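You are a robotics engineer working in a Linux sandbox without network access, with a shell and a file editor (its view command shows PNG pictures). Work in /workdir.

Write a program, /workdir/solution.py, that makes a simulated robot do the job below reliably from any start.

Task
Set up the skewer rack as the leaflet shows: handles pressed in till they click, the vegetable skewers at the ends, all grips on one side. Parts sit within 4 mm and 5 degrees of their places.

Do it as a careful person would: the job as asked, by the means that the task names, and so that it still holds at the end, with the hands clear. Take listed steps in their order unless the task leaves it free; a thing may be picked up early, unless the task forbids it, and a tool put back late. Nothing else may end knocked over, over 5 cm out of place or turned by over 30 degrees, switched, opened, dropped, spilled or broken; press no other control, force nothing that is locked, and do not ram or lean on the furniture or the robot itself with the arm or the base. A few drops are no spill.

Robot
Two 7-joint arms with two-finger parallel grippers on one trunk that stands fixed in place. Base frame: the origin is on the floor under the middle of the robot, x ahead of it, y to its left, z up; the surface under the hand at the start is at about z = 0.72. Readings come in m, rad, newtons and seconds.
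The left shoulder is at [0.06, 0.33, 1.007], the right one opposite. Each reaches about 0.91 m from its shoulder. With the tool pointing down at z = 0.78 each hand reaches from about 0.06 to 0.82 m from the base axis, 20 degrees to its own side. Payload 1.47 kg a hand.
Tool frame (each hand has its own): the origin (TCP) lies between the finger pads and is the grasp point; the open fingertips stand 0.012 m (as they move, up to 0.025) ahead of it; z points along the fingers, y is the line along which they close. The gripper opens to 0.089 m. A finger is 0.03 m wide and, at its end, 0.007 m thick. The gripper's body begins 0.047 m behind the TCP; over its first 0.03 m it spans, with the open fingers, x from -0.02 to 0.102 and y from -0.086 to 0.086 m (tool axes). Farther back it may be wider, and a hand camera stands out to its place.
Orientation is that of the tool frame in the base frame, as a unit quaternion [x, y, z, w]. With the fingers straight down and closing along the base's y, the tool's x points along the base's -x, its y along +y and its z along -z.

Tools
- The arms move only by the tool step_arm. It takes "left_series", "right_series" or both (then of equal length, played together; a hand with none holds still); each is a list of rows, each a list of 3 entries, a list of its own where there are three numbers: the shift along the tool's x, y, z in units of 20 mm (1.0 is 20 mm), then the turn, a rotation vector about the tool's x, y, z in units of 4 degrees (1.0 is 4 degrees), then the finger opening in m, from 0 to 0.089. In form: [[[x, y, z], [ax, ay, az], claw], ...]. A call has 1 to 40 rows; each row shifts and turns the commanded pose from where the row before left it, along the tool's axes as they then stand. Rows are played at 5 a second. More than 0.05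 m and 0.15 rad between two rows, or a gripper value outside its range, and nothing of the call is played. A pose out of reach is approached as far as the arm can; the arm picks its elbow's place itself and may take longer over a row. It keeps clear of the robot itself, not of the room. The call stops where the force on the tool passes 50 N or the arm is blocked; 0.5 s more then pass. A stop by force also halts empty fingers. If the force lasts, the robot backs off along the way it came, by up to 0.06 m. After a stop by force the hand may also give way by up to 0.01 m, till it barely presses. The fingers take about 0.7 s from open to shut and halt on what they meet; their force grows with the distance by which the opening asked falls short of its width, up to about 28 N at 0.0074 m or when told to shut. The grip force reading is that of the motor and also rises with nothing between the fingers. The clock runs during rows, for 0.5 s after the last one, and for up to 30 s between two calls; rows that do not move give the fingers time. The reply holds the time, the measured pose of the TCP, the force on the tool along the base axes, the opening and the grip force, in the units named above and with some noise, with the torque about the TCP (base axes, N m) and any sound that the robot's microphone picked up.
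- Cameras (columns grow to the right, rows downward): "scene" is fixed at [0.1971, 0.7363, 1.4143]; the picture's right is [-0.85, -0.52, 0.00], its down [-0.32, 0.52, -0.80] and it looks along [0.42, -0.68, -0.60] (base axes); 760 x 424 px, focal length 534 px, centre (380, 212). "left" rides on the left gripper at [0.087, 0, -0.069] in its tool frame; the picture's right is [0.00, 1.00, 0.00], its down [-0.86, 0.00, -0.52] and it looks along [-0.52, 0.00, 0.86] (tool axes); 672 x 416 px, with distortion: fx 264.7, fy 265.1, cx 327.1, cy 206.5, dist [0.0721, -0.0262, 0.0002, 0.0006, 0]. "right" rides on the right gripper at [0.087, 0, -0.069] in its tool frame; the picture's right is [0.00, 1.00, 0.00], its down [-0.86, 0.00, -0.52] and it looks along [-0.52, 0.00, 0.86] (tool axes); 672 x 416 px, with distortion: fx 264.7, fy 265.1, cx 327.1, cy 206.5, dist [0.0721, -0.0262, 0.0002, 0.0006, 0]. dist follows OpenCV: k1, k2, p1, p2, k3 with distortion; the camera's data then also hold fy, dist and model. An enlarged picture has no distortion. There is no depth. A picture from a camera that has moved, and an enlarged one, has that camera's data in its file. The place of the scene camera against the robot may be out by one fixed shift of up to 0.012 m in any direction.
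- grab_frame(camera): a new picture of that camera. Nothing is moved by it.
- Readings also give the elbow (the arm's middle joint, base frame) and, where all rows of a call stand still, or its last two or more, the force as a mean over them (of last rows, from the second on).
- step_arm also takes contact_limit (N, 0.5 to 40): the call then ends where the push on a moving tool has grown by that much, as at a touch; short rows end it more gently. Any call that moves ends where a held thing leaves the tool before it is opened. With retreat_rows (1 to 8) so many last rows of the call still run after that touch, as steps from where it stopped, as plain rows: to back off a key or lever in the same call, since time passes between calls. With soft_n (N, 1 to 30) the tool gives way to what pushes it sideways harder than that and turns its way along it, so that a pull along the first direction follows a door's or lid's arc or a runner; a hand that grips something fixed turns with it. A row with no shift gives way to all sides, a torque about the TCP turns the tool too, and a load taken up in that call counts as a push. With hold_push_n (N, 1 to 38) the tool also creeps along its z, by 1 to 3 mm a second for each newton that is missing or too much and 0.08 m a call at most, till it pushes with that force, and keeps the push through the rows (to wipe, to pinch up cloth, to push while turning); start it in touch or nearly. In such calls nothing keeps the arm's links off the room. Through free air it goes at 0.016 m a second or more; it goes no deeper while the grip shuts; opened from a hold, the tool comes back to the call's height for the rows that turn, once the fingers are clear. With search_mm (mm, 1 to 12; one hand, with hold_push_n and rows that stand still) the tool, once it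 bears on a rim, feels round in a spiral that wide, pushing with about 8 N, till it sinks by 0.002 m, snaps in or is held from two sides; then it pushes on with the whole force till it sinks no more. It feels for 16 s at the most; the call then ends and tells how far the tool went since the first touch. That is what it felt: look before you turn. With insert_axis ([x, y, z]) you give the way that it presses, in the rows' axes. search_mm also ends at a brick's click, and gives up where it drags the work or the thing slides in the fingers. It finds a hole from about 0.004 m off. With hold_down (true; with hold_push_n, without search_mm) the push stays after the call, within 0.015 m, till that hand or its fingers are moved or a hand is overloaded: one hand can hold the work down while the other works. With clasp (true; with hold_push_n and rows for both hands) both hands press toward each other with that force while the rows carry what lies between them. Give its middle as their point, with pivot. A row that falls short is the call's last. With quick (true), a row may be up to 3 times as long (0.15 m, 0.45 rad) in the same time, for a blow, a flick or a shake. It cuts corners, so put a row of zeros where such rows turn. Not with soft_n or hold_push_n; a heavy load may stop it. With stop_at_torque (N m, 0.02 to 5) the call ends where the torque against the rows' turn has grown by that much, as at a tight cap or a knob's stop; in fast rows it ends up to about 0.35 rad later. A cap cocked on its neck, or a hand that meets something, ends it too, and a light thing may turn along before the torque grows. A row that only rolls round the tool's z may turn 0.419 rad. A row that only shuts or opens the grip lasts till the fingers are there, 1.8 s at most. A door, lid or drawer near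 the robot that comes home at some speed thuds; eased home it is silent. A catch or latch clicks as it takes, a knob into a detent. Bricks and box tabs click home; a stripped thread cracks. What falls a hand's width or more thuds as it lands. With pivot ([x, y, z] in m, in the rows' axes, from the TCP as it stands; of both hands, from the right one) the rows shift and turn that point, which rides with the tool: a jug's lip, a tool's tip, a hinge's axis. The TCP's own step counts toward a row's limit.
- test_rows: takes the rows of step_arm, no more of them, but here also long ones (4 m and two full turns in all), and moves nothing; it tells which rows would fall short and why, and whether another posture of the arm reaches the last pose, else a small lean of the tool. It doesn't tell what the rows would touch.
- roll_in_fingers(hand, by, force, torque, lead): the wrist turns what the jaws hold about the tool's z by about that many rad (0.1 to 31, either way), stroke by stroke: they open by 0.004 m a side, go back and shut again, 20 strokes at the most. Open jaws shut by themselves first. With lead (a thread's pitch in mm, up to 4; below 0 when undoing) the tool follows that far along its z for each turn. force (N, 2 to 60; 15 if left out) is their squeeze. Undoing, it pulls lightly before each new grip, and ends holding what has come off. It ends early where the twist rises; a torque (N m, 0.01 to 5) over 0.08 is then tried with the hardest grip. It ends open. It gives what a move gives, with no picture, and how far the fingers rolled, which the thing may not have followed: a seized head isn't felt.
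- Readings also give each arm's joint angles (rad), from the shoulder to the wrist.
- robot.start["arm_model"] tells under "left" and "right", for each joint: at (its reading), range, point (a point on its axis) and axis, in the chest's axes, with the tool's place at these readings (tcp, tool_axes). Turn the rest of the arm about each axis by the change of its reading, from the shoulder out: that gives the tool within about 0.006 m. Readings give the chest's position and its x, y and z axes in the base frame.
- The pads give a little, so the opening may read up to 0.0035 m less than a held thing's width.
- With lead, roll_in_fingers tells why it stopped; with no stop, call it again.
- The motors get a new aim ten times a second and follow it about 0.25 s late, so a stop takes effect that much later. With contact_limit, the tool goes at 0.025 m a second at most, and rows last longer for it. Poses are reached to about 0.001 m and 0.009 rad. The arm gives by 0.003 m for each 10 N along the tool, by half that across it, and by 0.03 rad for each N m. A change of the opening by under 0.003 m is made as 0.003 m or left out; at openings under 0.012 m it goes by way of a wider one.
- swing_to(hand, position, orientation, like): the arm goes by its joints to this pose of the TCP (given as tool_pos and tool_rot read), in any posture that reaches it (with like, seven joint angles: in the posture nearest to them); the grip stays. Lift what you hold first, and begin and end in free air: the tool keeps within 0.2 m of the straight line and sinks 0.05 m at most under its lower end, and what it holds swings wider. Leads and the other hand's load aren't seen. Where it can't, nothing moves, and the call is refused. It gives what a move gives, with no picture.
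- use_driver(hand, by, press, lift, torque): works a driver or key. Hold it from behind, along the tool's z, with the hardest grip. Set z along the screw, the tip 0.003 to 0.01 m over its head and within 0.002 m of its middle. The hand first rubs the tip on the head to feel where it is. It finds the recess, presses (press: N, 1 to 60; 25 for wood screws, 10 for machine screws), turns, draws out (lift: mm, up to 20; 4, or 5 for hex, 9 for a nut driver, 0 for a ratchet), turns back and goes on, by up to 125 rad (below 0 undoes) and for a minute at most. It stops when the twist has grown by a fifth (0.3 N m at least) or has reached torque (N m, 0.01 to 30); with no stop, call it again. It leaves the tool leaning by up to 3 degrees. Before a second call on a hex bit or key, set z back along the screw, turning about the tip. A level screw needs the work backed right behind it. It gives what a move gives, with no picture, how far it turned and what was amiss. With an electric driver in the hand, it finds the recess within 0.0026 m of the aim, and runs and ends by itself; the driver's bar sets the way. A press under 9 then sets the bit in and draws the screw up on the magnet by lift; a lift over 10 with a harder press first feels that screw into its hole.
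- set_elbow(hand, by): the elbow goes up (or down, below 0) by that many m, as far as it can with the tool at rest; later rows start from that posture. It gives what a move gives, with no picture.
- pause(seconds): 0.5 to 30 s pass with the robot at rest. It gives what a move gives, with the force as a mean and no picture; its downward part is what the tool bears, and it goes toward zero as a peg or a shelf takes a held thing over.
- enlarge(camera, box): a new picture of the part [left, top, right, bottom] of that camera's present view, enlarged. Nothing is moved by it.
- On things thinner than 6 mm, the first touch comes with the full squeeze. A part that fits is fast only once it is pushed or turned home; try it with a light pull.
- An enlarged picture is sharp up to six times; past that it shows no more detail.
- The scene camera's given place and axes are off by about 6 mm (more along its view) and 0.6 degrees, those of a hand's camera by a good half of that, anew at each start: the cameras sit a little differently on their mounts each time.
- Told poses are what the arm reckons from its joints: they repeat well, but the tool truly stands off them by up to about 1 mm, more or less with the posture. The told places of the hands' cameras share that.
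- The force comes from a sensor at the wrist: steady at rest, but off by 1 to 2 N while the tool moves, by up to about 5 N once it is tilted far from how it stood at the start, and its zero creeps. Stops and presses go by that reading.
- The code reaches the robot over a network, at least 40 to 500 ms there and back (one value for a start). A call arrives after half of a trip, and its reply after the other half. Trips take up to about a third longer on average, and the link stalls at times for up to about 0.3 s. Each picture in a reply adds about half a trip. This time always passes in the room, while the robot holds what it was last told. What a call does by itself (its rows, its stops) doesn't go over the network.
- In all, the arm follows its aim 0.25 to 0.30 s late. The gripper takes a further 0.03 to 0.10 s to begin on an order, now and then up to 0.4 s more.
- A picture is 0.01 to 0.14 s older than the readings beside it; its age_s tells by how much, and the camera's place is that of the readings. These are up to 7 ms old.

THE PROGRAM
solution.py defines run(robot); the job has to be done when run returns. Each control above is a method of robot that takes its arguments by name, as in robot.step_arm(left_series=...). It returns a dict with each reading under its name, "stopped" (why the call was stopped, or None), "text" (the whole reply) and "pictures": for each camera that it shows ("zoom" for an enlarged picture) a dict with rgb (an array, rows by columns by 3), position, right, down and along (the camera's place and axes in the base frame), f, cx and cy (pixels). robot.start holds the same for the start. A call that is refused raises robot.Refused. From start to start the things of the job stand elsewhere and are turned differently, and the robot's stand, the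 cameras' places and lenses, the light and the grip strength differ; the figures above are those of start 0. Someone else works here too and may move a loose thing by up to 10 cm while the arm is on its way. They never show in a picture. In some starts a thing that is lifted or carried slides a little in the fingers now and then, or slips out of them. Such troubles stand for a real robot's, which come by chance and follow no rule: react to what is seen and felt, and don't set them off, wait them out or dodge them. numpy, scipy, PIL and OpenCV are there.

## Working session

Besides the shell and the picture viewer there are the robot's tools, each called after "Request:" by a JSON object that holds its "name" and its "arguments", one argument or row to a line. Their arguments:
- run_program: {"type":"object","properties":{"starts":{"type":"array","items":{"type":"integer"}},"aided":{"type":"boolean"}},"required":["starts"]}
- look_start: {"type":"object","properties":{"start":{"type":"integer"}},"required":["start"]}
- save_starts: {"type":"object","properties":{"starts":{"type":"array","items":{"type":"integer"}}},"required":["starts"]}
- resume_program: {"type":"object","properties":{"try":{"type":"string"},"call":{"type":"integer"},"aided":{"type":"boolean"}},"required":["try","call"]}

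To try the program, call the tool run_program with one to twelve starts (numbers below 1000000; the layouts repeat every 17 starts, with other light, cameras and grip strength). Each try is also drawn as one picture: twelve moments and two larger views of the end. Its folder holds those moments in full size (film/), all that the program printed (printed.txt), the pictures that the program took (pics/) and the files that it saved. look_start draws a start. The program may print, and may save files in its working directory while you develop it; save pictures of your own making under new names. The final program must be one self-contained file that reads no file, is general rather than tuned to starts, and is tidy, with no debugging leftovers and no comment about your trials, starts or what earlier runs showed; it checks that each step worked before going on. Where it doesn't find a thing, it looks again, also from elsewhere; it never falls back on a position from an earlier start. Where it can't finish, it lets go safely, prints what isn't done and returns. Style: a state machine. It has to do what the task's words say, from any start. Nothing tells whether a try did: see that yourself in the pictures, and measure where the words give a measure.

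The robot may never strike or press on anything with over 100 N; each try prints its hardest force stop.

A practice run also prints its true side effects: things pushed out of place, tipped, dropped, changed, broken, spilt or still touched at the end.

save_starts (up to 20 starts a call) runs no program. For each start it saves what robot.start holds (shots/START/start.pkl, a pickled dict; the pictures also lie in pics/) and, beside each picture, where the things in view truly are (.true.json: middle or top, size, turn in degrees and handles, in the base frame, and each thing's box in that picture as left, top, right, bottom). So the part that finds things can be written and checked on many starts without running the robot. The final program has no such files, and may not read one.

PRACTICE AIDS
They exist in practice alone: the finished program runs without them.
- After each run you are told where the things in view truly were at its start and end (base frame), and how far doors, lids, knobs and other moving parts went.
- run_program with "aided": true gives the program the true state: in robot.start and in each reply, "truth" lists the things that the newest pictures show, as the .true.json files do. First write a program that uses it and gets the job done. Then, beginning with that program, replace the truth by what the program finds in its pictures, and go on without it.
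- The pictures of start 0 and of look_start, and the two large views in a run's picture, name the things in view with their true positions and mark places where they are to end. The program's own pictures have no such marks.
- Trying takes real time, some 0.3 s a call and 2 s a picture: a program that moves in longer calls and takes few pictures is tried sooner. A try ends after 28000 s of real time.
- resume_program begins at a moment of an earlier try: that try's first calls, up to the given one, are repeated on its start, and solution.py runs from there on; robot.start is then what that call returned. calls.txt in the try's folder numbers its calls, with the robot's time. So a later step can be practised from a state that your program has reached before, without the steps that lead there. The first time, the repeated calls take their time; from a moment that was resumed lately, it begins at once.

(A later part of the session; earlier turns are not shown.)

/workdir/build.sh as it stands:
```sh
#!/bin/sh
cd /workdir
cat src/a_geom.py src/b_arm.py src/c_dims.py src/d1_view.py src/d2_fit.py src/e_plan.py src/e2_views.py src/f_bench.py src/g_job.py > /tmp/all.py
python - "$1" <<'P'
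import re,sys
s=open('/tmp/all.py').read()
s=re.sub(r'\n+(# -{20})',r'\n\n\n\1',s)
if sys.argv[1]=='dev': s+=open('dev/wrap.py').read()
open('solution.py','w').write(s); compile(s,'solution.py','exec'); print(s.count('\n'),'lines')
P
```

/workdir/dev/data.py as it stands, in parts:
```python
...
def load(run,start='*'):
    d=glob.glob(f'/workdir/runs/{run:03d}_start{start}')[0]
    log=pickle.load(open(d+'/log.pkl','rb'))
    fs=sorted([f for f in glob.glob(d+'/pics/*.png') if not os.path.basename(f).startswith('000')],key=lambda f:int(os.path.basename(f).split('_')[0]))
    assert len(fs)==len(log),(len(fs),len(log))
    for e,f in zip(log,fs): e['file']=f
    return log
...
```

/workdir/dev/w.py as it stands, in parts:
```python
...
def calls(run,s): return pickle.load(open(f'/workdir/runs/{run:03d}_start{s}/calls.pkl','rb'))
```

View /workdir/runs/034_start217/film.png

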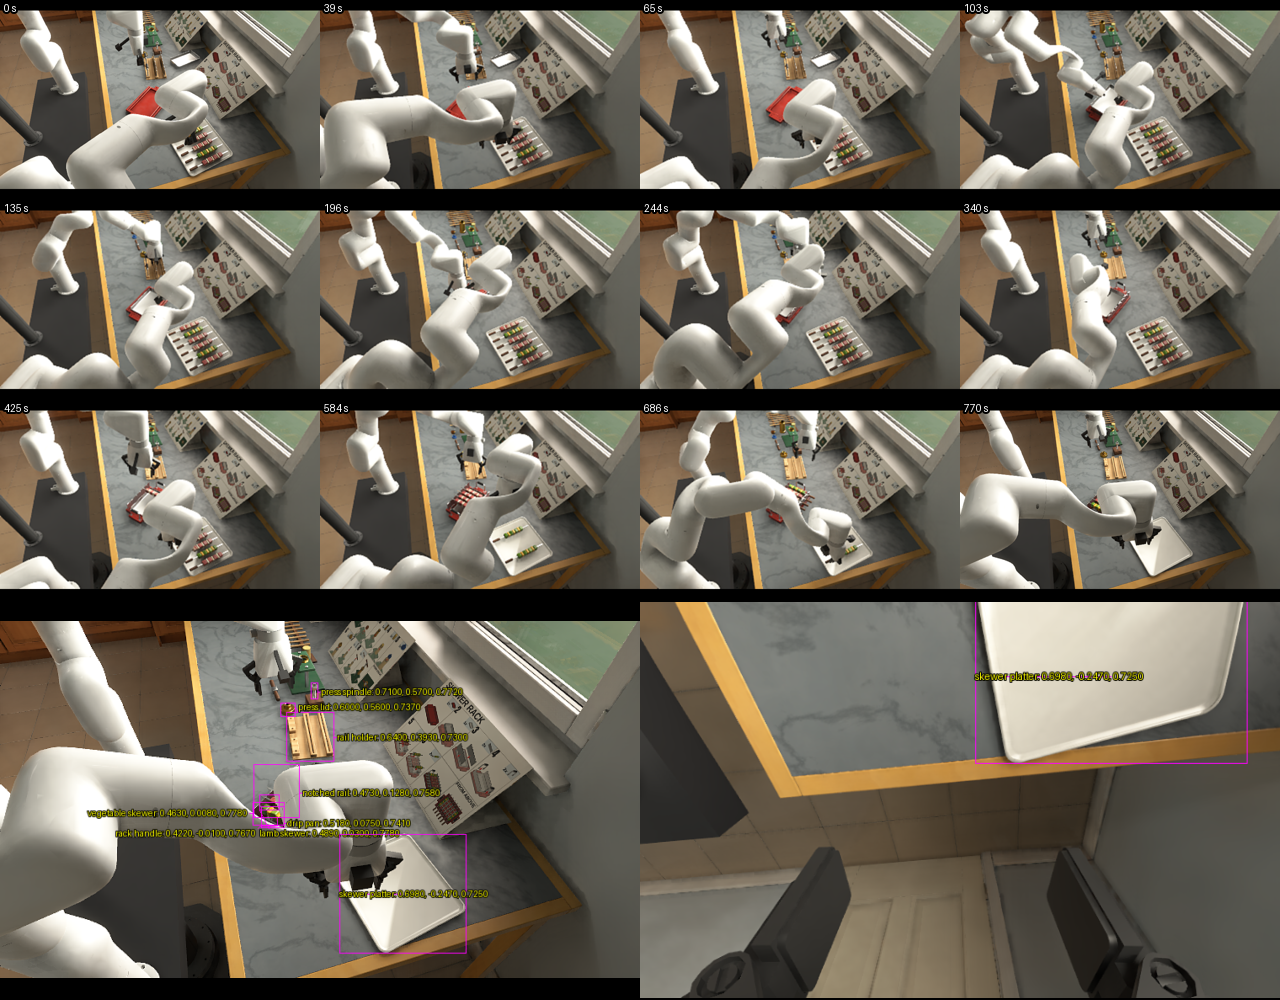

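```bash
cd /workdir && grep -n "" runs/034_start217/calls.txt | sed -n 290,400p | cut -c1-260; ls runs/034_start217/film; cat dev/wrap.py | head -60
```

```text
290:290 537.6 s step_arm
291:291 537.8 s enlarge
292:292 538.1 s enlarge
293:293 543.2 s step_arm
294:294 543.4 s enlarge
295:295 545.0 s step_arm
296:296 545.2 s enlarge
297:297 546.7 s step_arm
298:298 549.0 s step_arm
299:299 550.3 s step_arm
300:300 552.1 s step_arm
301:301 552.5 s test_rows
302:302 554.3 s step_arm
303:303 559.8 s step_arm
304:304 560.0 s enlarge
305:305 567.3 s step_arm
306:306 569.0 s step_arm
307:307 570.0 s step_arm
308:308 570.2 s enlarge
309:309 570.5 s enlarge
310:310 572.2 s step_arm
311:311 575.1 s step_arm
312:312 576.2 s step_arm
313:313 578.2 s step_arm
314:314 579.9 s step_arm
315:315 580.1 s enlarge
316:316 580.5 s enlarge
317:317 583.4 s step_arm
318:318 583.6 s enlarge
319:319 588.7 s step_arm
320:320 589.0 s enlarge
321:321 590.5 s step_arm
322:322 590.8 s enlarge
323:323 593.4 s step_arm
324:324 593.6 s enlarge
325:325 595.2 s step_arm
326:326 595.4 s enlarge
327:327 596.8 s step_arm
328:328 599.2 s step_arm
329:329 600.3 s step_arm
330:330 602.0 s step_arm
331:331 602.5 s test_rows
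332:332 604.7 s step_arm
333:333 609.8 s step_arm
334:334 610.8 s step_arm
335:335 616.3 s step_arm
336:336 619.5 s step_arm
337:337 622.4 s step_arm
338:338 622.6 s enlarge
339:339 630.9 s step_arm
340:340 631.2 s enlarge
341:341 638.4 s step_arm
342:342 638.6 s enlarge
343:343 645.6 s step_arm
344:344 645.8 s enlarge
345:345 648.6 s test_rows
346:346 651.2 s step_arm
347:347 656.9 s step_arm
348:348 657.1 s enlarge
349:349 662.7 s step_arm
350:350 664.5 s step_arm
351:351 665.4 s step_arm
352:352 665.6 s enlarge
353:353 666.0 s enlarge
354:354 667.7 s step_arm
355:355 668.9 s step_arm
356:356 670.0 s step_arm
357:357 671.1 s step_arm
358:358 673.8 s step_arm
359:359 675.0 s step_arm
360:360 676.9 s step_arm
361:361 678.2 s step_arm
362:362 678.5 s enlarge
363:363 678.8 s enlarge
364:364 683.9 s step_arm
365:365 684.1 s enlarge
366:366 685.7 s step_arm
367:367 685.9 s enlarge
368:368 687.3 s step_arm
369:369 689.6 s step_arm
370:370 690.8 s step_arm
371:371 692.5 s step_arm
372:372 693.0 s test_rows
373:373 695.1 s step_arm
374:374 700.6 s step_arm
375:375 700.9 s enlarge
376:376 708.1 s step_arm
377:377 709.9 s step_arm
378:378 710.8 s step_arm
379:379 711.0 s enlarge
380:380 711.4 s enlarge
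381:381 713.1 s step_arm
382:382 715.8 s step_arm
383:383 716.9 s step_arm
384:384 718.9 s step_arm
385:385 720.6 s step_arm
386:386 720.8 s enlarge
387:387 721.2 s enlarge
388:388 724.4 s step_arm
389:389 730.7 s step_arm
390:390 730.9 s enlarge
391:391 739.9 s step_arm
392:392 743.3 s step_arm
393:393 743.5 s enlarge
394:394 750.9 s step_arm
395:395 751.1 s enlarge
396:396 754.9 s step_arm
397:397 759.6 s step_arm
398:398 759.8 s enlarge
399:399 764.5 s step_arm
400:400 769.6 s step_arm
00_0s.png
01_39s.png
02_65s.png
03_103s.png
04_135s.png
05_196s.png
06_244s.png
07_340s.png
08_425s.png
09_584s.png
10_686s.png
11_770s.png


# ---- development wrapper
import pickle, time, traceback, sys, contextlib, os
cv2.setNumThreads(1)
np.set_printoptions(precision=1, suppress=True, linewidth=220)
_NAMES={'base':'rack base','pan':'drip pan','rail':'notched rail','handle':'rack handle','lamb':'lamb skewer','vegetable':'vegetable skewer','holder':'rail holder'}
_C={'base':[0,0,.011],'pan':[0,0,.013],'rail':[0,0,.03],'handle':[0,0,.038],'lamb':[.091,0,0],'vegetable':[.091,0,0],'holder':[0,0,.01]}
class _Tap:
    def __init__(s,r): s._r=r; s.start=r.start; s.Refused=r.Refused; s.calls=[]; s.t=0; s.truth=[]; s.rep=None
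    def __getattr__(s,n):
        def f(**k):
            rep=getattr(s._r,n)(**k); s.rep=rep; s.t=rep.get('t',s.t); s.calls.append((n,k,{a:b for a,b in rep.items() if a not in('pictures','truth')}))
            if rep.get('heard') and rep['heard']!='snap': print('      heard',rep['heard'],'t',s.t)
            if rep.get('stopped') and 'as was asked' not in rep['stopped']: print('      STOPPED',rep['stopped'],'t',s.t,'call',len(s.calls),[rep[a+'_tool_pos'] for a in('left','right') if a+'_series' in k])
            return rep
        return f
def _off(tap,kind,P,truth=None):
    c=[(length(apply(P,_C[kind])-t['centre']),i,t) for i,t in enumerate(tap.truth if truth is None else truth) if _NAMES[kind] in t['name']]
    if not c: return 'no truth'
    t=min(c)[2]; y=t['yaw']*DEG+(np.pi/2 if kind in('handle','lamb','vegetable') else 0)
    return 'err %s yaw %.1f tilt %.1f/%s'%((apply(P,_C[kind])-t['centre'])@P[:3,:3]*1e3,np.degrees(near_angle(2*(heading(P)-y))/2),np.degrees(np.arccos(min(1,P[2,2]))),t['tilt'])
def _judge(tap,job):
    if 'truth' not in tap.start or job.bench.base is None: return
    seen={}
    for arm in job.bench.arms:
        try: job.bench.look_down(arm,job.bench.base[:3,3],0.36,0.0); seen.update({(t['name'],tuple(t['centre'])):t for t in tap.truth})
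        except Exception as e: print('judge',e)
        job.bench.park(arm)
    T=list(seen.values()); b=[t for t in T if 'rack base' in t['name']][0]; y=heading(job.bench.base); yt=y+near_angle(2*(b['yaw']*DEG-y))/2
    B=pose(*b['centre'][:2],TABLE,np.clip(y,yt-0.5*DEG,yt+0.5*DEG)); out=[]; ok=True
    for kind,seats in job.steps:
        P=B@seats[0]; c=[(length(apply(P,_C[kind])-t['centre']),i,t) for i,t in enumerate(T) if _NAMES[kind] in t['name']]
        if not c: out.append(kind[0]+'?'); ok=False; continue
        d,_,t=min(c); a=np.degrees(near_angle(2*(t['yaw']*DEG+(np.pi/2 if kind in('handle','lamb','vegetable') else 0)-heading(P)))/2)
        ok&=d<0.004 and np.hypot(a,t['tilt'])<5
        out.append('%s%.1f'%(kind[0],d*1e3 if kind not in SKEWERS else np.copysign(d*1e3,(t['centre']-apply(P,_C[kind]))@P[:3,0]))+('/%.0f/%d'%(a,t['tilt']) if abs(a)>1.6 or t['tilt']>1 else ''))
    print('JUDGE','ok' if ok else 'BAD',' '.join(out))
def run(robot):
    g=globals(); tap=_Tap(robot); log=tap.log=[]; scores=[]
    look0=Bench.look; refine0=refine; measure0=Job.measure; track0=Bench.track; search0=Bench.search; survey0=Bench.survey; sits0=Job.sits
    def look(self,arm,points=None):
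        v=look0(self,arm,points); rep=tap.rep; tap.truth=rep.get('truth',[]); P=job.part
        log.append(dict(tag=job.now,side=arm.side,tint=self.tints[arm],cam={k:x for k,x in rep['pictures']['zoom'].items() if k!='rgb'},tools={a.side:(a.pose.copy(),a.width) for a in self.arms},truth=tap.truth,base=self.base,holder=self.holder,
            mounts={a.side:m.pose for a,m in self.mounts.items()},parts=[(p.kind,p.pose,p.slot,p.seat) for p in self.parts],kind=P and P.kind,part=P and P.pose,held=job.held,seat=job.seat,last_seen=P and P.lost,worker=job.worker and job.worker.side,t=tap.t,call=len(tap.calls)))
        return v
    recover0=Job.recover
    def recover1(self):
        if self.held is not None and not self.is_holding() and 'truth' in robot.start:
            tap.pause(seconds=1.0); seen={}
            for cam in ('left','right','scene'):
                rep=tap.grab_frame(camera=cam); log.append(dict(tag='drop',side=cam,cam={k:x for k,x in rep['pictures'][cam].items() if k!='rgb'},truth=rep['truth'],tools={a.side:(a.pose.copy(),a.width) for a in self.bench.arms}))
                for t in rep['truth']:
                    if _NAMES[self.part.kind] in t['name']: seen[tuple(t['centre'])]=t
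            print('    DROP',self.part.kind,'from',np.round(self.part.pose[:3,3],3).tolist(),'tool',self.worker.pose[:3,3].round(3).tolist(),[(t['centre'],t['yaw'],t['tilt']) for t in seen.values()])
        return recover0(self)
    Job.recover=recover1
    def refine1(*a,**k): r=refine0(*a,**k); scores.append(round(float(r[1]),2)); return r
    def track(self,view,kind,*a,**k):
        scores.clear(); P=track0(self,view,kind,*a,**k); print('    #%d track'%(len(log)-1),kind,scores,'NONE' if P is None else _off(tap,kind,P)); return P
```

```bash
cd /workdir && sed -n 195,290p runs/034_start217/calls.txt | paste - - - - ; ls runs | grep -E "start(13|30|47|64|81|98|115|132|149|166|183|200)$"; cat runs/027_start200/printed.txt; cat dev/mkres.sh
```

```text
195 362.5 s step_arm	196 364.9 s step_arm	197 366.0 s step_arm	198 367.7 s step_arm
199 368.3 s test_rows	200 373.8 s step_arm	201 378.9 s step_arm	202 379.2 s enlarge
203 385.8 s step_arm	204 387.6 s step_arm	205 388.5 s step_arm	206 388.7 s enlarge
207 389.1 s enlarge	208 390.5 s step_arm	209 391.4 s step_arm	210 391.6 s enlarge
211 392.0 s enlarge	212 393.4 s step_arm	213 394.6 s step_arm	214 395.7 s step_arm
215 396.8 s step_arm	216 399.2 s step_arm	217 400.6 s step_arm	218 402.0 s step_arm
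219 403.1 s step_arm	220 404.3 s step_arm	221 405.4 s step_arm	222 406.5 s step_arm
223 407.5 s step_arm	224 408.8 s step_arm	225 409.9 s step_arm	226 410.9 s step_arm
227 411.8 s step_arm	228 413.1 s step_arm	229 414.1 s step_arm	230 415.0 s step_arm
231 418.3 s step_arm	232 424.6 s step_arm	233 424.9 s enlarge	234 432.0 s step_arm
235 435.3 s step_arm	236 435.5 s enlarge	237 440.6 s step_arm	238 440.8 s enlarge
239 443.7 s step_arm	240 448.4 s step_arm	241 448.6 s enlarge	242 452.7 s step_arm
243 452.9 s enlarge	244 454.5 s step_arm	245 454.7 s enlarge	246 456.1 s step_arm
247 458.4 s step_arm	248 459.6 s step_arm	249 461.3 s step_arm	250 461.8 s test_rows
251 467.4 s step_arm	252 472.7 s step_arm	253 472.9 s enlarge	254 480.0 s step_arm
255 481.8 s step_arm	256 482.7 s step_arm	257 482.9 s enlarge	258 483.2 s enlarge
259 485.0 s step_arm	260 486.1 s step_arm	261 489.2 s step_arm	262 490.3 s step_arm
263 492.3 s step_arm	264 493.6 s step_arm	265 493.8 s enlarge	266 494.1 s enlarge
267 499.2 s step_arm	268 499.4 s enlarge	269 501.0 s step_arm	270 501.2 s enlarge
271 502.6 s step_arm	272 504.9 s step_arm	273 506.1 s step_arm	274 507.8 s step_arm
275 508.3 s test_rows	276 510.1 s step_arm	277 515.4 s step_arm	278 515.6 s enlarge
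279 522.9 s step_arm	280 524.7 s step_arm	281 525.6 s step_arm	282 525.8 s enlarge
283 526.1 s enlarge	284 527.9 s step_arm	285 529.0 s step_arm	286 530.1 s step_arm
287 533.2 s step_arm	288 534.3 s step_arm	289 536.2 s step_arm	290 537.6 s step_arm
010_start30
014_start47
016_start64
024_start81
027_start200
031_start81
The skewer rack is set up.
#!/bin/sh
cd /workdir; ./build.sh dev; sed "s/__RUN__/$1/; s/__K__/$2/g" dev/inj_resume.py >> solution.py; python -c "compile(open('solution.py').read(),'s','exec')"
```

```bash
cd /workdir && sed -n 1,195p runs/034_start217/calls.txt | sed 's/ s step_arm/ S/; s/ s enlarge/ E/; s/ s test_rows/ T/' | paste - - - - - - - - - - ; ls runs/034_start217/pics | head; ls runs/034_start217/pics | wc -l
```

```text
1 4.9 S	2 5.1 E	3 7.2 S	4 7.4 E	5 9.4 S	6 9.7 E	7 14.8 S	8 15.1 E	9 17.1 S	10 17.3 E
11 19.4 S	12 19.6 E	13 21.6 S	14 24.4 S	15 24.6 E	16 28.4 S	17 28.6 E	18 33.6 S	19 33.8 E	20 38.8 S
21 39.0 E	22 44.7 S	23 48.1 S	24 48.3 E	25 53.2 S	26 53.4 E	27 54.8 S	28 59.5 S	29 59.8 E	30 65.2 S
31 67.3 S	32 67.5 E	33 71.9 S	34 72.1 E	35 77.9 S	36 78.1 E	37 80.0 S	38 80.2 E	39 81.9 S	40 84.3 S
41 85.4 S	42 87.1 S	43 87.5 T	44 92.6 S	45 98.2 S	46 98.4 E	47 102.5 S	48 103.5 S	49 103.7 E	50 104.0 E
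51 105.5 S	52 106.5 S	53 106.7 E	54 107.0 E	55 108.5 S	56 109.7 S	57 110.8 S	58 112.0 S	59 114.6 S	60 115.9 S
61 117.1 S	62 119.0 S	63 120.7 S	64 121.0 E	65 121.3 E	66 127.3 S	67 127.5 E	68 130.0 S	69 130.2 E	70 132.5 S
71 134.8 S	72 136.2 S	73 137.9 S	74 138.2 T	75 140.2 S	76 144.7 S	77 144.9 E	78 149.1 S	79 150.0 S	80 150.2 E
81 150.6 E	82 152.1 S	83 155.4 S	84 156.6 S	85 158.5 S	86 160.3 S	87 160.5 E	88 160.8 E	89 164.4 S	90 164.6 E
91 166.9 S	92 167.2 E	93 168.7 S	94 171.2 S	95 172.3 S	96 174.0 S	97 174.3 T	98 176.3 S	99 180.6 S	100 180.8 E
101 185.6 S	102 186.5 S	103 186.8 E	104 187.1 E	105 188.6 S	106 190.6 S	107 192.0 S	108 193.3 S	109 194.7 S	110 195.8 S
111 197.7 S	112 199.5 S	113 199.7 E	114 200.0 E	115 203.5 S	116 203.8 E	117 205.4 S	118 205.6 E	119 207.1 S	120 209.4 S
121 210.7 S	122 212.5 S	123 212.8 T	124 215.2 S	125 218.5 S	126 218.7 E	127 222.9 S	128 223.8 S	129 224.1 E	130 224.4 E
131 226.0 S	132 227.2 S	133 228.3 S	134 231.0 S	135 232.4 S	136 233.7 S	137 235.1 S	138 236.4 S	139 237.7 S	140 239.3 S
141 240.4 S	142 242.3 S	143 243.7 S	144 250.2 S	145 253.2 S	146 253.4 E	147 257.3 S	148 257.5 E	149 263.3 S	150 263.5 E
151 269.4 S	152 269.6 E	153 274.0 S	154 274.2 E	155 275.9 S	156 276.1 E	157 277.6 S	158 279.9 S	159 281.0 S	160 282.8 S
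161 283.1 T	162 289.6 S	163 295.0 S	164 295.2 E	165 300.1 S	166 301.0 S	167 301.2 E	168 301.5 E	169 303.2 S	170 306.2 S
171 307.5 S	172 308.9 S	173 310.2 S	174 311.8 S	175 312.9 S	176 314.8 S	177 316.6 S	178 323.1 S	179 326.0 S	180 326.2 E
181 331.4 S	182 334.9 S	183 335.1 E	184 340.2 S	185 340.4 E	186 342.7 S	187 347.4 S	188 347.7 E	189 353.5 S	190 353.7 E
191 359.1 S	192 359.3 E	193 360.9 S	194 361.1 E	195 362.5 S					
000_left.json
000_left.png
000_right.json
000_right.png
000_scene.json
000_scene.png
002_zoom.json
002_zoom.png
005_zoom.json
005_zoom.png
234
```

```bash
cd /workdir && cat > solution.py <<'E'
import numpy as np
def run(robot):
    s=robot.start
    print(s.get('text'))
    for k,v in s.items():
        if k not in('pictures','text','arm_model'): print(k,v)
    am=s.get('arm_model')
    print(am and am['right'])
    print(robot.test_rows(right_series=[[[0,0,-1.5],[0,0,0],0.02]]*3)['text'])
E
```

```text
(no output)
```

Request:
{"name": "resume_program", "arguments": {
  "try": "runs/034_start217",
  "call": 227
}}

```text
start 217: the program ran to its end; ended at 412 s after 1 calls; force stops 0; side effects: none; picture: runs/035_start217/film.png
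truly, at the start (base frame, m): skewer rack base middle [0.519, 0.074, 0.731], turned 41.0 degrees; drip pan middle [0.881, 0.415, 0.733], turned 16.0 degrees; notched rail middle [0.643, 0.392, 0.756], turned -98.0 degrees; notched rail middle [0.697, 0.384, 0.756], turned -98.0 degrees; vegetable skewer middle [0.684, -0.187, 0.737], turned -79.0 degrees; lamb skewer middle [0.676, -0.146, 0.737], turned -81.0 degrees; lamb skewer middle [0.691, -0.227, 0.737], turned -79.0 degrees; lamb skewer middle [0.713, -0.348, 0.737], turned -80.0 degrees; lamb skewer middle [0.698, -0.267, 0.737], turned -79.0 degrees; vegetable skewer middle [0.705, -0.308, 0.737], turned -80.0 degrees; rack handle middle [0.594, 0.46, 0.765], turned -8.0 degrees; rack handle middle [0.577, 0.341, 0.765], turned -8.0 degrees; skewer platter middle [0.698, -0.247, 0.725], turned -80.0 degrees; rail holder middle [0.641, 0.392, 0.73], turned -98.0 degrees; press lid middle [0.6, 0.56, 0.737], turned -90.0 degrees
truly, at the end (base frame, m): skewer rack base middle [0.519, 0.074, 0.731], turned 41.0 degrees; drip pan middle [0.518, 0.075, 0.741], turned 41.0 degrees; notched rail middle [0.566, 0.018, 0.758], turned -139.0 degrees; notched rail middle [0.473, 0.128, 0.758], turned -139.0 degrees; vegetable skewer middle [0.684, -0.187, 0.737], turned -79.0 degrees; lamb skewer middle [0.567, 0.095, 0.778], turned 40.0 degrees; lamb skewer middle [0.691, -0.227, 0.737], turned -79.0 degrees; lamb skewer middle [0.713, -0.348, 0.737], turned -80.0 degrees; lamb skewer middle [0.698, -0.267, 0.737], turned -79.0 degrees; vegetable skewer middle [0.705, -0.308, 0.737], turned -80.0 degrees; rack handle middle [0.422, -0.01, 0.767], turned -139.0 degrees; rack handle middle [0.616, 0.157,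 0.767], turned 41.0 degrees; rail holder middle [0.64, 0.393, 0.73], turned -98.0 degrees; skewer platter middle [0.698, -0.247, 0.725], turned -80.0 degrees; skewer rack leaflet middle [0.994, 0.066, 0.838], turned -90.0 degrees; press spindle middle [0.71, 0.57, 0.772], turned -90.0 degrees
que: [-0.06, -0.21, 0.12]
left_width: 0.0883
left_finger_force: 0.1
left_joint angles: [0.325, 0.632, -0.391, 1.306, 0.637, 1.545, 0.904]
left_elbow: [0.268, 0.281, 1.2149]
right_tool_pos: [0.6254, 0.021, 0.8633]
right_tool_rot: [0.427, 0.904, 0.001, 0.002]
right_wrist_force: [0.1, -0.4, 0.4]
right_mean force: [0.05, -0.53, 0.43]
right_ft_torque: [0.06, 0.02, -0.01]
right_width: 0.0228
right_finger_force: 0.1
right_joint angles: [3.06, -1.335, -1.621, 1.124, -1.34, 1.625, -1.216]
right_elbow: [0.3491, -0.301, 1.073]
right joints allow a turn about the tool's z of: [4.189, -1.745]
chest position: [0.0001, 0.0, 1.0073]
chest axes: [[1.0, 0.0, 0.0], [0.0, 1.0, 0.0], [0.0, 0.0, 1.0]]
stopped None
t 411.8
left_tool_pos [0.6309, 0.1943, 0.9377]
left_tool_rot [0.84, 0.486, -0.21, 0.12]
left_wrist_force [-1.5, 0.6, 0.2]
left_mean force [-1.21, 0.62, 0.22]
left_ft_torque [-0.06, -0.21, 0.12]
left_width 0.0883
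left_finger_force 0.1
left_joint angles [0.325, 0.632, -0.391, 1.306, 0.637, 1.545, 0.904]
left_elbow [0.268, 0.281, 1.2149]
right_tool_pos [0.6254, 0.021, 0.8633]
right_tool_rot [0.427, 0.904, 0.001, 0.002]
right_wrist_force [0.1, -0.4, 0.4]
right_mean force [0.05, -0.53, 0.43]
right_ft_torque [0.06, 0.02, -0.01]
right_width 0.0228
right_finger_force 0.1
right_joint angles [3.06, -1.335, -1.621, 1.124, -1.34, 1.625, -1.216]
right_elbow [0.3491, -0.301, 1.073]
right joints allow a turn about the tool's z of [4.189, -1.745]
chest position [0.0001, 0.0, 1.0073]
chest axes [[1.0, 0.0, 0.0], [0.0, 1.0, 0.0], [0.0, 0.0, 1.0]]
{'at': [2.01097, -0.73513, -1.57603, 1.78442, -0.74456, 1.40883, -2.5604], 'range': [[-3.05433, 3.05433], [-2.02458, 2.05949], [-3.05433, 3.05433], [-0.05236, 3.15905], [-3.05433, 3.05433], [-1.65806, 3.10669], [-3.05433, 3.05433]], 'point': [[0.06, -0.33, 0.0], [0.06, -0.33, 0.0], [0.1437, -0.5078, 0.2173], [0.1913, -0.4856, 0.2171], [0.5105, -0.3391, 0.2183], [0.5105, -0.3391, 0.2183], [0.5739, -0.2972, 0.1213]], 'axis': [[0.0, 0.0, 1.0], [-0.9047, -0.426, 0.0], [0.2857, -0.6068, 0.7417], [-0.3113, 0.6732, 0.6707], [0.8252, 0.5416, -0.1606], [-0.5484, 0.8362, 0.0025], [-0.0009, 0.0024, -1.0]], 'slides': [False, False, False, False, False, False, False], 'tcp': [0.5738, -0.2969, -0.0285], 'tool_axes': [[-1.0, 0.0008, 0.0009], [0.0008, 1.0, 0.0024], [-0.0009, 0.0024, -1.0]]}
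right hand would fall short: row 1, 2, 3 (row 1: joint 1 at its end (1 is at the shoulder); short by 0.02 m and 0.0 rad; another posture of the arm reaches the last pose)
```

```bash
cd /workdir && cp dev/final_034.py solution.py
```

```text
(no output)
```

```bash
cd /workdir && cat > /tmp/j1.py <<'E'
import pickle,glob,numpy as np,os
np.set_printoptions(precision=2,suppress=True,linewidth=200)
for f in sorted(glob.glob('runs/0[12][0-9]_start*/calls.pkl')+glob.glob('runs/03*/calls.pkl')):
    try: C=pickle.load(open(f,'rb'))
    except Exception as e: continue
    out=[]
    for side in('left','right'):
        J=np.array([c[2][side+'_joint angles'] for c in C if side+'_joint angles' in c[2]]); E=np.array([c[2][side+'_elbow'] for c in C if side+'_elbow' in c[2]])
        if len(J)<100: break
        out.append('%s j1 %5.2f..%5.2f j3 %5.2f..%5.2f j5 %5.2f..%5.2f z %.2f'%(side[0],J[:,0].min(),J[:,0].max(),J[:,2].min(),J[:,2].max(),J[:,4].min(),J[:,4].max(),E[:,2].min()))
    if out: print(f.split('/')[1].ljust(13),' | '.join(out))
E
python /tmp/j1.py | tail -90
```

```text
016_start52   l j1  0.28.. 3.06 j3 -2.01.. 0.11 j5 -0.98.. 0.77 z 1.00 | r j1 -2.45..-0.10 j3  0.80.. 2.75 j5 -1.16.. 0.47 z 0.99
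016_start53   l j1  0.49.. 3.06 j3 -2.09..-0.34 j5 -1.02.. 0.89 z 1.04 | r j1  0.23.. 2.99 j3 -2.10..-0.47 j5 -0.97.. 1.94 z 1.13
016_start54   l j1  0.43.. 3.07 j3 -1.81..-0.17 j5 -0.34.. 2.06 z 0.94 | r j1 -1.73.. 1.78 j3 -1.26.. 1.85 j5 -1.14.. 0.94 z 0.94
016_start55   l j1  0.33.. 3.00 j3 -2.31..-0.42 j5 -0.89.. 0.85 z 1.02 | r j1  0.21.. 2.99 j3 -2.21.. 0.03 j5 -1.02.. 0.93 z 0.95
016_start57   l j1  0.43.. 3.07 j3 -2.86..-0.27 j5 -3.08.. 0.85 z 0.91 | r j1  0.56.. 2.78 j3 -2.06..-0.60 j5 -0.14.. 3.05 z 1.07
016_start58   l j1  0.28.. 3.06 j3 -2.38..-0.18 j5 -1.07.. 0.90 z 1.07 | r j1  0.44.. 2.64 j3 -1.92..-0.41 j5 -0.25.. 1.19 z 1.07
016_start59   l j1  0.19.. 1.33 j3 -1.35..-0.15 j5 -0.34.. 1.19 z 1.13 | r j1  0.18.. 1.67 j3 -1.32.. 0.11 j5 -0.15.. 2.53 z 1.11
016_start60   l j1 -0.07.. 1.02 j3 -0.74.. 0.13 j5 -0.09.. 1.59 z 1.05 | r j1  0.79.. 3.06 j3 -2.40..-0.64 j5 -1.56.. 0.93 z 1.05
016_start61   l j1  0.24.. 1.21 j3 -0.97.. 0.03 j5 -0.07.. 1.30 z 1.08 | r j1  0.58.. 2.15 j3 -1.79..-0.65 j5 -0.06.. 2.31 z 1.12
016_start62   l j1  0.28.. 3.07 j3 -2.25..-0.18 j5 -0.78.. 1.03 z 1.08 | r j1  0.49.. 2.52 j3 -1.93..-0.43 j5 -0.09.. 1.33 z 1.08
016_start65   l j1 -0.08.. 3.06 j3 -2.45..-0.15 j5 -2.72.. 0.88 z 0.98 | r j1  0.29.. 1.44 j3 -1.29..-0.18 j5 -0.14.. 2.27 z 1.12
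018_start52   l j1  0.19.. 3.06 j3 -2.18.. 0.25 j5 -1.57.. 0.40 z 0.98 | r j1 -2.52.. 0.21 j3  0.35.. 2.67 j5 -0.87.. 0.80 z 1.17
018_start54   l j1 -0.24.. 1.10 j3 -1.09.. 0.53 j5 -0.35.. 0.85 z 1.12 | r j1 -1.51.. 0.21 j3  0.56.. 2.32 j5 -1.89.. 0.50 z 0.98
018_start55   l j1 -2.54.. 1.31 j3 -0.93.. 2.27 j5 -0.52.. 1.18 z 1.08 | r j1  1.80.. 3.00 j3 -2.07..-1.14 j5 -1.52.. 0.14 z 1.06
018_start57   l j1  0.02.. 1.19 j3 -0.93.. 0.21 j5 -0.48.. 0.87 z 1.12 | r j1  0.85.. 2.87 j3 -2.33..-0.49 j5 -0.77.. 1.12 z 1.12
018_start58   l j1 -2.15.. 1.10 j3 -0.98.. 2.47 j5 -0.42.. 1.15 z 1.05 | r j1  0.79.. 2.24 j3 -2.00..-0.65 j5 -0.67.. 1.21 z 1.13
018_start59   l j1  0.17.. 1.71 j3 -1.77..-0.04 j5 -0.25.. 1.02 z 1.16 | r j1  0.43.. 2.09 j3 -2.15..-0.07 j5 -0.29.. 1.28 z 1.12
018_start60   l j1 -0.04.. 0.92 j3 -0.72.. 0.32 j5 -0.19.. 0.72 z 1.06 | r j1  0.82.. 3.06 j3 -2.40..-0.71 j5 -1.86.. 1.05 z 0.97
018_start61   l j1 -2.03.. 0.98 j3 -0.82.. 2.14 j5 -0.42.. 1.04 z 1.09 | r j1  0.55.. 2.09 j3 -1.60..-0.09 j5 -0.34.. 0.97 z 1.18
019_start55   l j1 -0.27.. 3.07 j3 -2.38.. 0.54 j5 -1.40.. 0.96 z 1.11 | r j1  0.84.. 2.99 j3 -2.09..-0.63 j5 -1.39.. 0.37 z 1.13
019_start57   l j1  0.35.. 3.07 j3 -2.53..-0.17 j5 -1.50.. 1.03 z 1.03 | r j1  0.85.. 2.27 j3 -2.07..-0.49 j5 -0.45.. 1.15 z 1.14
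019_start60   l j1  0.17.. 3.06 j3 -2.56.. 0.18 j5 -1.43.. 1.04 z 1.06 | r j1  0.81.. 2.63 j3 -2.47..-0.69 j5 -0.58.. 1.06 z 1.12
019_start61   l j1  0.08.. 2.99 j3 -2.37.. 0.08 j5 -0.60.. 1.27 z 1.09 | r j1  0.86.. 2.75 j3 -2.38..-0.45 j5 -0.55.. 0.97 z 1.21
020_start66   l j1 -2.14.. 1.31 j3 -1.21.. 2.05 j5 -0.32.. 1.28 z 1.11 | r j1  0.54.. 2.18 j3 -1.95..-0.48 j5 -0.67.. 1.28 z 1.12
020_start67   l j1  0.35.. 1.89 j3 -1.73..-0.05 j5 -0.72.. 1.25 z 1.10 | r j1  0.11.. 1.65 j3 -1.32.. 0.06 j5 -0.34.. 1.14 z 1.04
020_start68   l j1  0.28.. 1.89 j3 -1.70..-0.05 j5 -0.05.. 0.84 z 1.10 | r j1 -1.18.. 1.16 j3 -0.94.. 1.49 j5 -0.75.. 1.08 z 1.15
020_start69   l j1 -0.08.. 1.47 j3 -1.29.. 0.51 j5 -0.55.. 0.95 z 1.08 | r j1  0.16.. 1.13 j3 -0.87.. 0.08 j5 -0.40.. 0.65 z 1.20
020_start70   l j1  0.36.. 3.06 j3 -2.11..-0.05 j5 -1.12.. 0.81 z 1.14 | r j1 -1.35.. 0.42 j3  0.16.. 1.71 j5 -0.64.. 1.10 z 1.20
020_start71   l j1 -0.51.. 2.53 j3 -2.14.. 0.86 j5 -0.49.. 1.50 z 1.11 | r j1 -0.09.. 3.07 j3 -2.03.. 0.23 j5 -1.69.. 0.77 z 0.98
020_start72   l j1  0.04.. 1.56 j3 -1.11.. 0.22 j5 -0.30.. 1.08 z 1.12 | r j1  0.24.. 1.75 j3 -1.14.. 0.15 j5 -0.34.. 0.94 z 1.19
020_start73   l j1  0.48.. 3.06 j3 -2.52..-0.27 j5 -1.43.. 0.95 z 1.03 | r j1  0.74.. 1.69 j3 -1.61..-0.48 j5 -0.44.. 1.07 z 1.17
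020_start74   l j1  0.40.. 3.07 j3 -1.97..-0.12 j5 -1.98.. 1.56 z 0.93 | r j1 -1.72.. 1.65 j3 -1.51.. 1.78 j5 -0.78.. 1.11 z 1.11
020_start75   l j1  0.46.. 1.78 j3 -1.32..-0.45 j5 -0.07.. 0.87 z 1.18 | r j1 -1.22.. 0.40 j3  0.35.. 1.59 j5 -0.73.. 0.13 z 1.15
020_start76   l j1  0.40.. 1.98 j3 -2.17..-0.61 j5 -0.29.. 1.24 z 1.09 | r j1 -1.61.. 0.66 j3 -0.06.. 1.75 j5 -0.77.. 0.89 z 1.11
020_start77   l j1  0.32.. 1.10 j3 -0.81.. 0.03 j5 -0.12.. 0.83 z 1.05 | r j1  0.69.. 3.06 j3 -2.44..-0.41 j5 -1.60.. 0.80 z 1.06
024_start67   l j1  0.32.. 1.09 j3 -1.06..-0.05 j5 -0.04.. 0.93 z 1.10 | r j1  0.51.. 1.73 j3 -1.36..-0.59 j5 -0.34.. 1.18 z 1.16
024_start69   l j1 -0.08.. 1.43 j3 -1.20.. 0.51 j5 -0.56.. 0.97 z 1.08 | r j1  0.24.. 3.00 j3 -2.06..-0.07 j5 -0.63.. 0.76 z 1.19
024_start71   l j1 -0.52.. 1.31 j3 -1.04.. 0.85 j5 -0.49.. 0.97 z 1.11 | r j1  1.04.. 3.06 j3 -2.00..-0.80 j5 -1.72.. 0.55 z 0.97
024_start74   l j1  0.36.. 2.36 j3 -1.96..-0.11 j5 -0.55.. 0.89 z 1.10 | r j1 -1.68.. 1.66 j3 -1.52.. 1.75 j5 -0.75.. 1.11 z 1.12
024_start75   l j1  0.23.. 3.06 j3 -2.37..-0.43 j5 -1.07.. 1.06 z 1.04 | r j1 -2.33.. 0.40 j3  0.36.. 2.40 j5 -0.73.. 1.19 z 1.11
024_start76   l j1  0.33.. 1.98 j3 -2.18..-0.62 j5 -0.31.. 1.26 z 1.10 | r j1 -1.61.. 0.71 j3 -0.14.. 1.75 j5 -0.78.. 0.91 z 1.11
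024_start78   l j1  0.12.. 1.00 j3 -0.85.. 0.21 j5 -0.06.. 0.70 z 1.09 | r j1  0.64.. 3.03 j3 -2.07..-0.48 j5 -0.99.. 0.98 z 1.16
024_start79   l j1  1.36.. 3.06 j3 -2.23..-0.95 j5 -1.75..-0.36 z 0.97 | r j1  0.46.. 1.22 j3 -1.03..-0.24 j5 -0.09.. 1.10 z 1.11
024_start80   l j1  0.43.. 3.06 j3 -2.39..-0.23 j5 -0.92.. 0.92 z 1.12 | r j1  0.77.. 1.67 j3 -1.36..-0.56 j5 -0.24.. 1.16 z 1.13
024_start81   l j1  0.02.. 2.16 j3 -1.54.. 0.05 j5 -0.16.. 0.69 z 1.05 | r j1  0.74.. 2.06 j3 -2.19..-0.54 j5 -0.41.. 1.23 z 1.11
024_start82   l j1  0.07.. 3.06 j3 -2.26..-0.55 j5 -1.49.. 1.08 z 0.98 | r j1  0.78.. 1.74 j3 -1.80..-0.52 j5 -0.36.. 1.36 z 1.10
024_start83   l j1  0.26.. 1.56 j3 -1.72..-0.03 j5 -0.31.. 1.29 z 1.11 | r j1  0.69.. 1.46 j3 -1.34..-0.50 j5 -0.24.. 1.25 z 1.12
025_start52   l j1  0.19.. 3.07 j3 -2.17.. 0.24 j5 -1.60.. 0.39 z 1.00 | r j1 -1.11.. 0.22 j3  0.32.. 0.96 j5 -0.38.. 0.64 z 1.25
025_start54   l j1  0.37.. 3.06 j3 -2.38..-0.07 j5 -1.36.. 0.81 z 1.07 | r j1 -1.86.. 0.23 j3  0.47.. 2.65 j5 -0.87.. 0.50 z 1.12
025_start55   l j1  0.30.. 3.00 j3 -2.49..-0.30 j5 -1.74.. 1.64 z 0.98 | r j1  0.40.. 2.98 j3 -2.50..-0.08 j5 -0.96.. 1.12 z 1.15
025_start57   l j1  0.37.. 3.07 j3 -2.47..-0.13 j5 -1.46.. 1.11 z 0.99 | r j1 -1.65.. 1.64 j3 -1.51.. 1.73 j5 -0.59.. 1.12 z 1.14
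025_start59   l j1  0.33.. 2.99 j3 -2.52..-0.00 j5 -1.24.. 1.42 z 1.10 | r j1  0.80.. 2.35 j3 -2.24..-0.55 j5 -0.29.. 1.60 z 0.98
025_start61   l j1  0.26.. 2.96 j3 -2.13..-0.01 j5 -0.92.. 0.62 z 1.10 | r j1  0.78.. 2.06 j3 -1.63..-0.57 j5 -0.34.. 0.97 z 1.19
026_start52   l j1  0.10.. 3.07 j3 -2.18.. 0.25 j5 -1.59.. 0.45 z 0.98 | r j1 -1.52.. 3.06 j3 -2.48.. 2.01 j5 -0.98.. 0.81 z 1.10
026_start54   l j1 -0.33.. 1.11 j3 -1.09.. 0.57 j5 -0.36.. 0.81 z 1.12 | r j1 -1.55.. 1.95 j3 -1.75.. 1.74 j5 -0.88.. 1.31 z 1.13
026_start55   l j1  0.30.. 3.06 j3 -2.26..-0.29 j5 -1.24.. 0.74 z 1.11 | r j1  1.05.. 2.99 j3 -2.06..-0.80 j5 -1.80.. 0.49 z 0.98
026_start57   l j1  0.37.. 3.06 j3 -2.77..-0.15 j5 -0.96.. 1.33 z 1.10 | r j1 -1.66.. 1.78 j3 -1.84.. 1.74 j5 -0.78.. 1.11 z 1.12
026_start58   l j1  0.16.. 1.49 j3 -1.19..-0.08 j5 -0.08.. 0.96 z 1.05 | r j1  0.86.. 2.23 j3 -2.01..-0.50 j5 -0.67.. 1.22 z 1.13
026_start59   l j1 -1.48.. 3.06 j3 -2.35.. 1.77 j5 -1.32.. 1.09 z 1.08 | r j1  0.81.. 2.54 j3 -2.21..-0.56 j5 -0.29.. 1.30 z 1.12
026_start60   l j1 -0.05.. 0.98 j3 -0.75.. 0.33 j5 -0.36.. 0.96 z 1.06 | r j1  0.43.. 3.06 j3 -2.50..-0.48 j5 -1.60.. 1.07 z 1.03
026_start61   l j1  0.21.. 0.98 j3 -0.84.. 0.12 j5 -0.04.. 0.71 z 1.09 | r j1  0.84.. 3.06 j3 -2.28..-0.63 j5 -1.75.. 0.98 z 1.07
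028_start67   l j1  0.35.. 2.71 j3 -2.34..-0.04 j5 -0.05.. 1.58 z 1.06 | r j1 -0.03.. 3.07 j3 -2.08.. 0.34 j5 -2.09.. 1.14 z 0.98
028_start71   l j1 -0.53.. 0.43 j3 -0.07.. 0.86 j5 -0.50.. 0.71 z 1.11 | r j1  0.69.. 3.06 j3 -2.02..-0.56 j5 -1.96.. 0.37 z 0.97
028_start74   l j1  0.37.. 3.06 j3 -2.29..-0.11 j5 -1.38.. 1.28 z 0.99 | r j1 -1.69.. 1.65 j3 -1.52.. 1.75 j5 -1.64.. 1.12 z 1.03
028_start79   l j1  1.59.. 3.06 j3 -2.25..-0.90 j5 -1.64..-0.36 z 0.99 | r j1  0.44.. 1.74 j3 -1.80..-0.14 j5 -1.02.. 1.10 z 1.07
029_start67   l j1  0.35.. 1.69 j3 -1.77..-0.04 j5 -0.36.. 0.85 z 1.10 | r j1 -0.12.. 1.64 j3 -1.47.. 0.06 j5 -0.81.. 1.13 z 1.07
029_start71   l j1 -2.39.. 0.80 j3 -0.57.. 2.71 j5 -0.91.. 1.06 z 1.12 | r j1  0.84.. 3.06 j3 -2.06..-0.65 j5 -1.98.. 0.45 z 1.01
029_start74   l j1  0.36.. 2.17 j3 -1.80..-0.08 j5 -0.50.. 0.75 z 1.10 | r j1 -2.48.. 1.64 j3 -1.47.. 2.41 j5 -1.39.. 1.29 z 1.01
029_start76   l j1  0.29.. 1.97 j3 -2.16..-0.62 j5 -0.31.. 1.19 z 1.10 | r j1 -1.60.. 2.81 j3 -2.58.. 1.76 j5 -1.40.. 0.94 z 1.10
029_start78   l j1 -0.16.. 0.99 j3 -0.83.. 0.52 j5 -0.15.. 0.64 z 1.09 | r j1  0.84.. 3.02 j3 -2.50..-0.59 j5 -1.00.. 1.05 z 1.04
029_start80   l j1  0.43.. 3.06 j3 -2.37..-0.21 j5 -0.90.. 0.90 z 1.13 | r j1  0.80.. 2.77 j3 -2.53..-0.55 j5 -0.43.. 1.25 z 1.01
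030_start67   l j1  0.35.. 2.57 j3 -2.33..-0.05 j5 -0.04.. 1.47 z 1.10 | r j1  0.10.. 3.06 j3 -2.05.. 0.11 j5 -1.87.. 1.14 z 0.95
030_start69   l j1 -1.51.. 1.42 j3 -1.13.. 1.74 j5 -0.56.. 0.94 z 1.08 | r j1  0.24.. 3.07 j3 -2.11..-0.07 j5 -1.59.. 0.78 z 0.96
030_start71   l j1 -2.47.. 0.70 j3 -0.18.. 2.72 j5 -0.68.. 0.99 z 1.12 | r j1  0.93.. 3.06 j3 -2.02..-0.72 j5 -1.98.. 0.49 z 0.97
030_start74   l j1  0.35.. 2.38 j3 -2.54..-0.11 j5 -0.50.. 2.01 z 0.97 | r j1 -2.37.. 3.06 j3 -2.44.. 2.40 j5 -1.66.. 1.31 z 1.10
030_start75   l j1  0.23.. 3.06 j3 -2.53..-0.43 j5 -1.52.. 1.51 z 0.98 | r j1 -2.44.. 3.06 j3 -2.38.. 2.40 j5 -1.54.. 1.27 z 1.10
030_start76   l j1  0.28.. 3.07 j3 -2.55..-0.38 j5 -1.18.. 1.27 z 1.10 | r j1 -1.60.. 1.78 j3 -1.81.. 1.75 j5 -0.77.. 1.11 z 1.14
030_start78   l j1 -0.01.. 1.00 j3 -0.85.. 0.29 j5 -0.22.. 0.70 z 1.09 | r j1  0.98.. 3.06 j3 -2.13..-0.54 j5 -1.89.. 1.02 z 1.05
030_start80   l j1 -0.97.. 2.50 j3 -2.48.. 0.99 j5 -0.53.. 1.33 z 1.07 | r j1  0.69.. 2.97 j3 -2.36..-0.53 j5 -0.53.. 1.28 z 1.09
031_start67   l j1  0.35.. 2.99 j3 -2.33..-0.05 j5 -0.51.. 1.00 z 1.10 | r j1  0.22.. 3.06 j3 -2.08..-0.46 j5 -1.70.. 1.26 z 1.08
031_start80   l j1  0.44.. 3.02 j3 -2.10..-0.22 j5 -1.46.. 0.93 z 1.03 | r j1  0.83.. 1.62 j3 -1.33..-0.56 j5 -0.24.. 1.15 z 1.16
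031_start83   l j1 -0.25.. 3.06 j3 -2.76.. 0.50 j5 -1.48.. 1.15 z 0.97 | r j1  0.51.. 3.06 j3 -2.44..-0.08 j5 -1.75.. 1.18 z 1.08
033_start67   l j1  0.35.. 3.07 j3 -2.49..-0.05 j5 -1.59.. 1.04 z 1.06 | r j1  0.62.. 1.65 j3 -1.33..-0.32 j5 -0.34.. 1.15 z 1.11
033_start69   l j1 -0.08.. 3.05 j3 -2.21.. 0.51 j5 -1.60.. 0.51 z 1.01 | r j1  0.24.. 1.34 j3 -0.95..-0.07 j5 -0.40.. 1.03 z 1.24
033_start71   l j1 -0.52.. 1.17 j3 -0.96.. 0.85 j5 -0.99.. 0.99 z 1.17 | r j1  0.56.. 3.06 j3 -2.03..-0.28 j5 -1.46.. 1.16 z 1.08
033_start75   l j1  0.23.. 1.76 j3 -1.79..-0.35 j5 -0.32.. 1.15 z 1.04 | r j1 -2.16.. 0.84 j3 -0.41.. 2.75 j5 -0.81.. 1.29 z 1.15
033_start76   l j1  0.52.. 3.04 j3 -2.19..-0.44 j5 -1.44.. 1.17 z 1.05 | r j1 -1.63.. 0.65 j3 -0.06.. 1.75 j5 -0.76.. 1.10 z 1.16
033_start78   l j1  0.24.. 3.00 j3 -2.31.. 0.00 j5 -1.18.. 1.13 z 1.09 | r j1  0.98.. 1.77 j3 -1.60..-0.60 j5 -0.38.. 0.94 z 1.20
033_start79   l j1  0.39.. 3.06 j3 -2.23..-0.48 j5 -1.70..-0.36 z 0.99 | r j1  0.36.. 1.04 j3 -0.89.. 0.03 j5 -0.09.. 1.10 z 1.05
033_start82   l j1  0.05.. 3.06 j3 -2.75..-0.10 j5 -1.35.. 1.94 z 0.98 | r j1  0.57.. 1.45 j3 -1.36..-0.12 j5 -0.36.. 1.37 z 1.06
```

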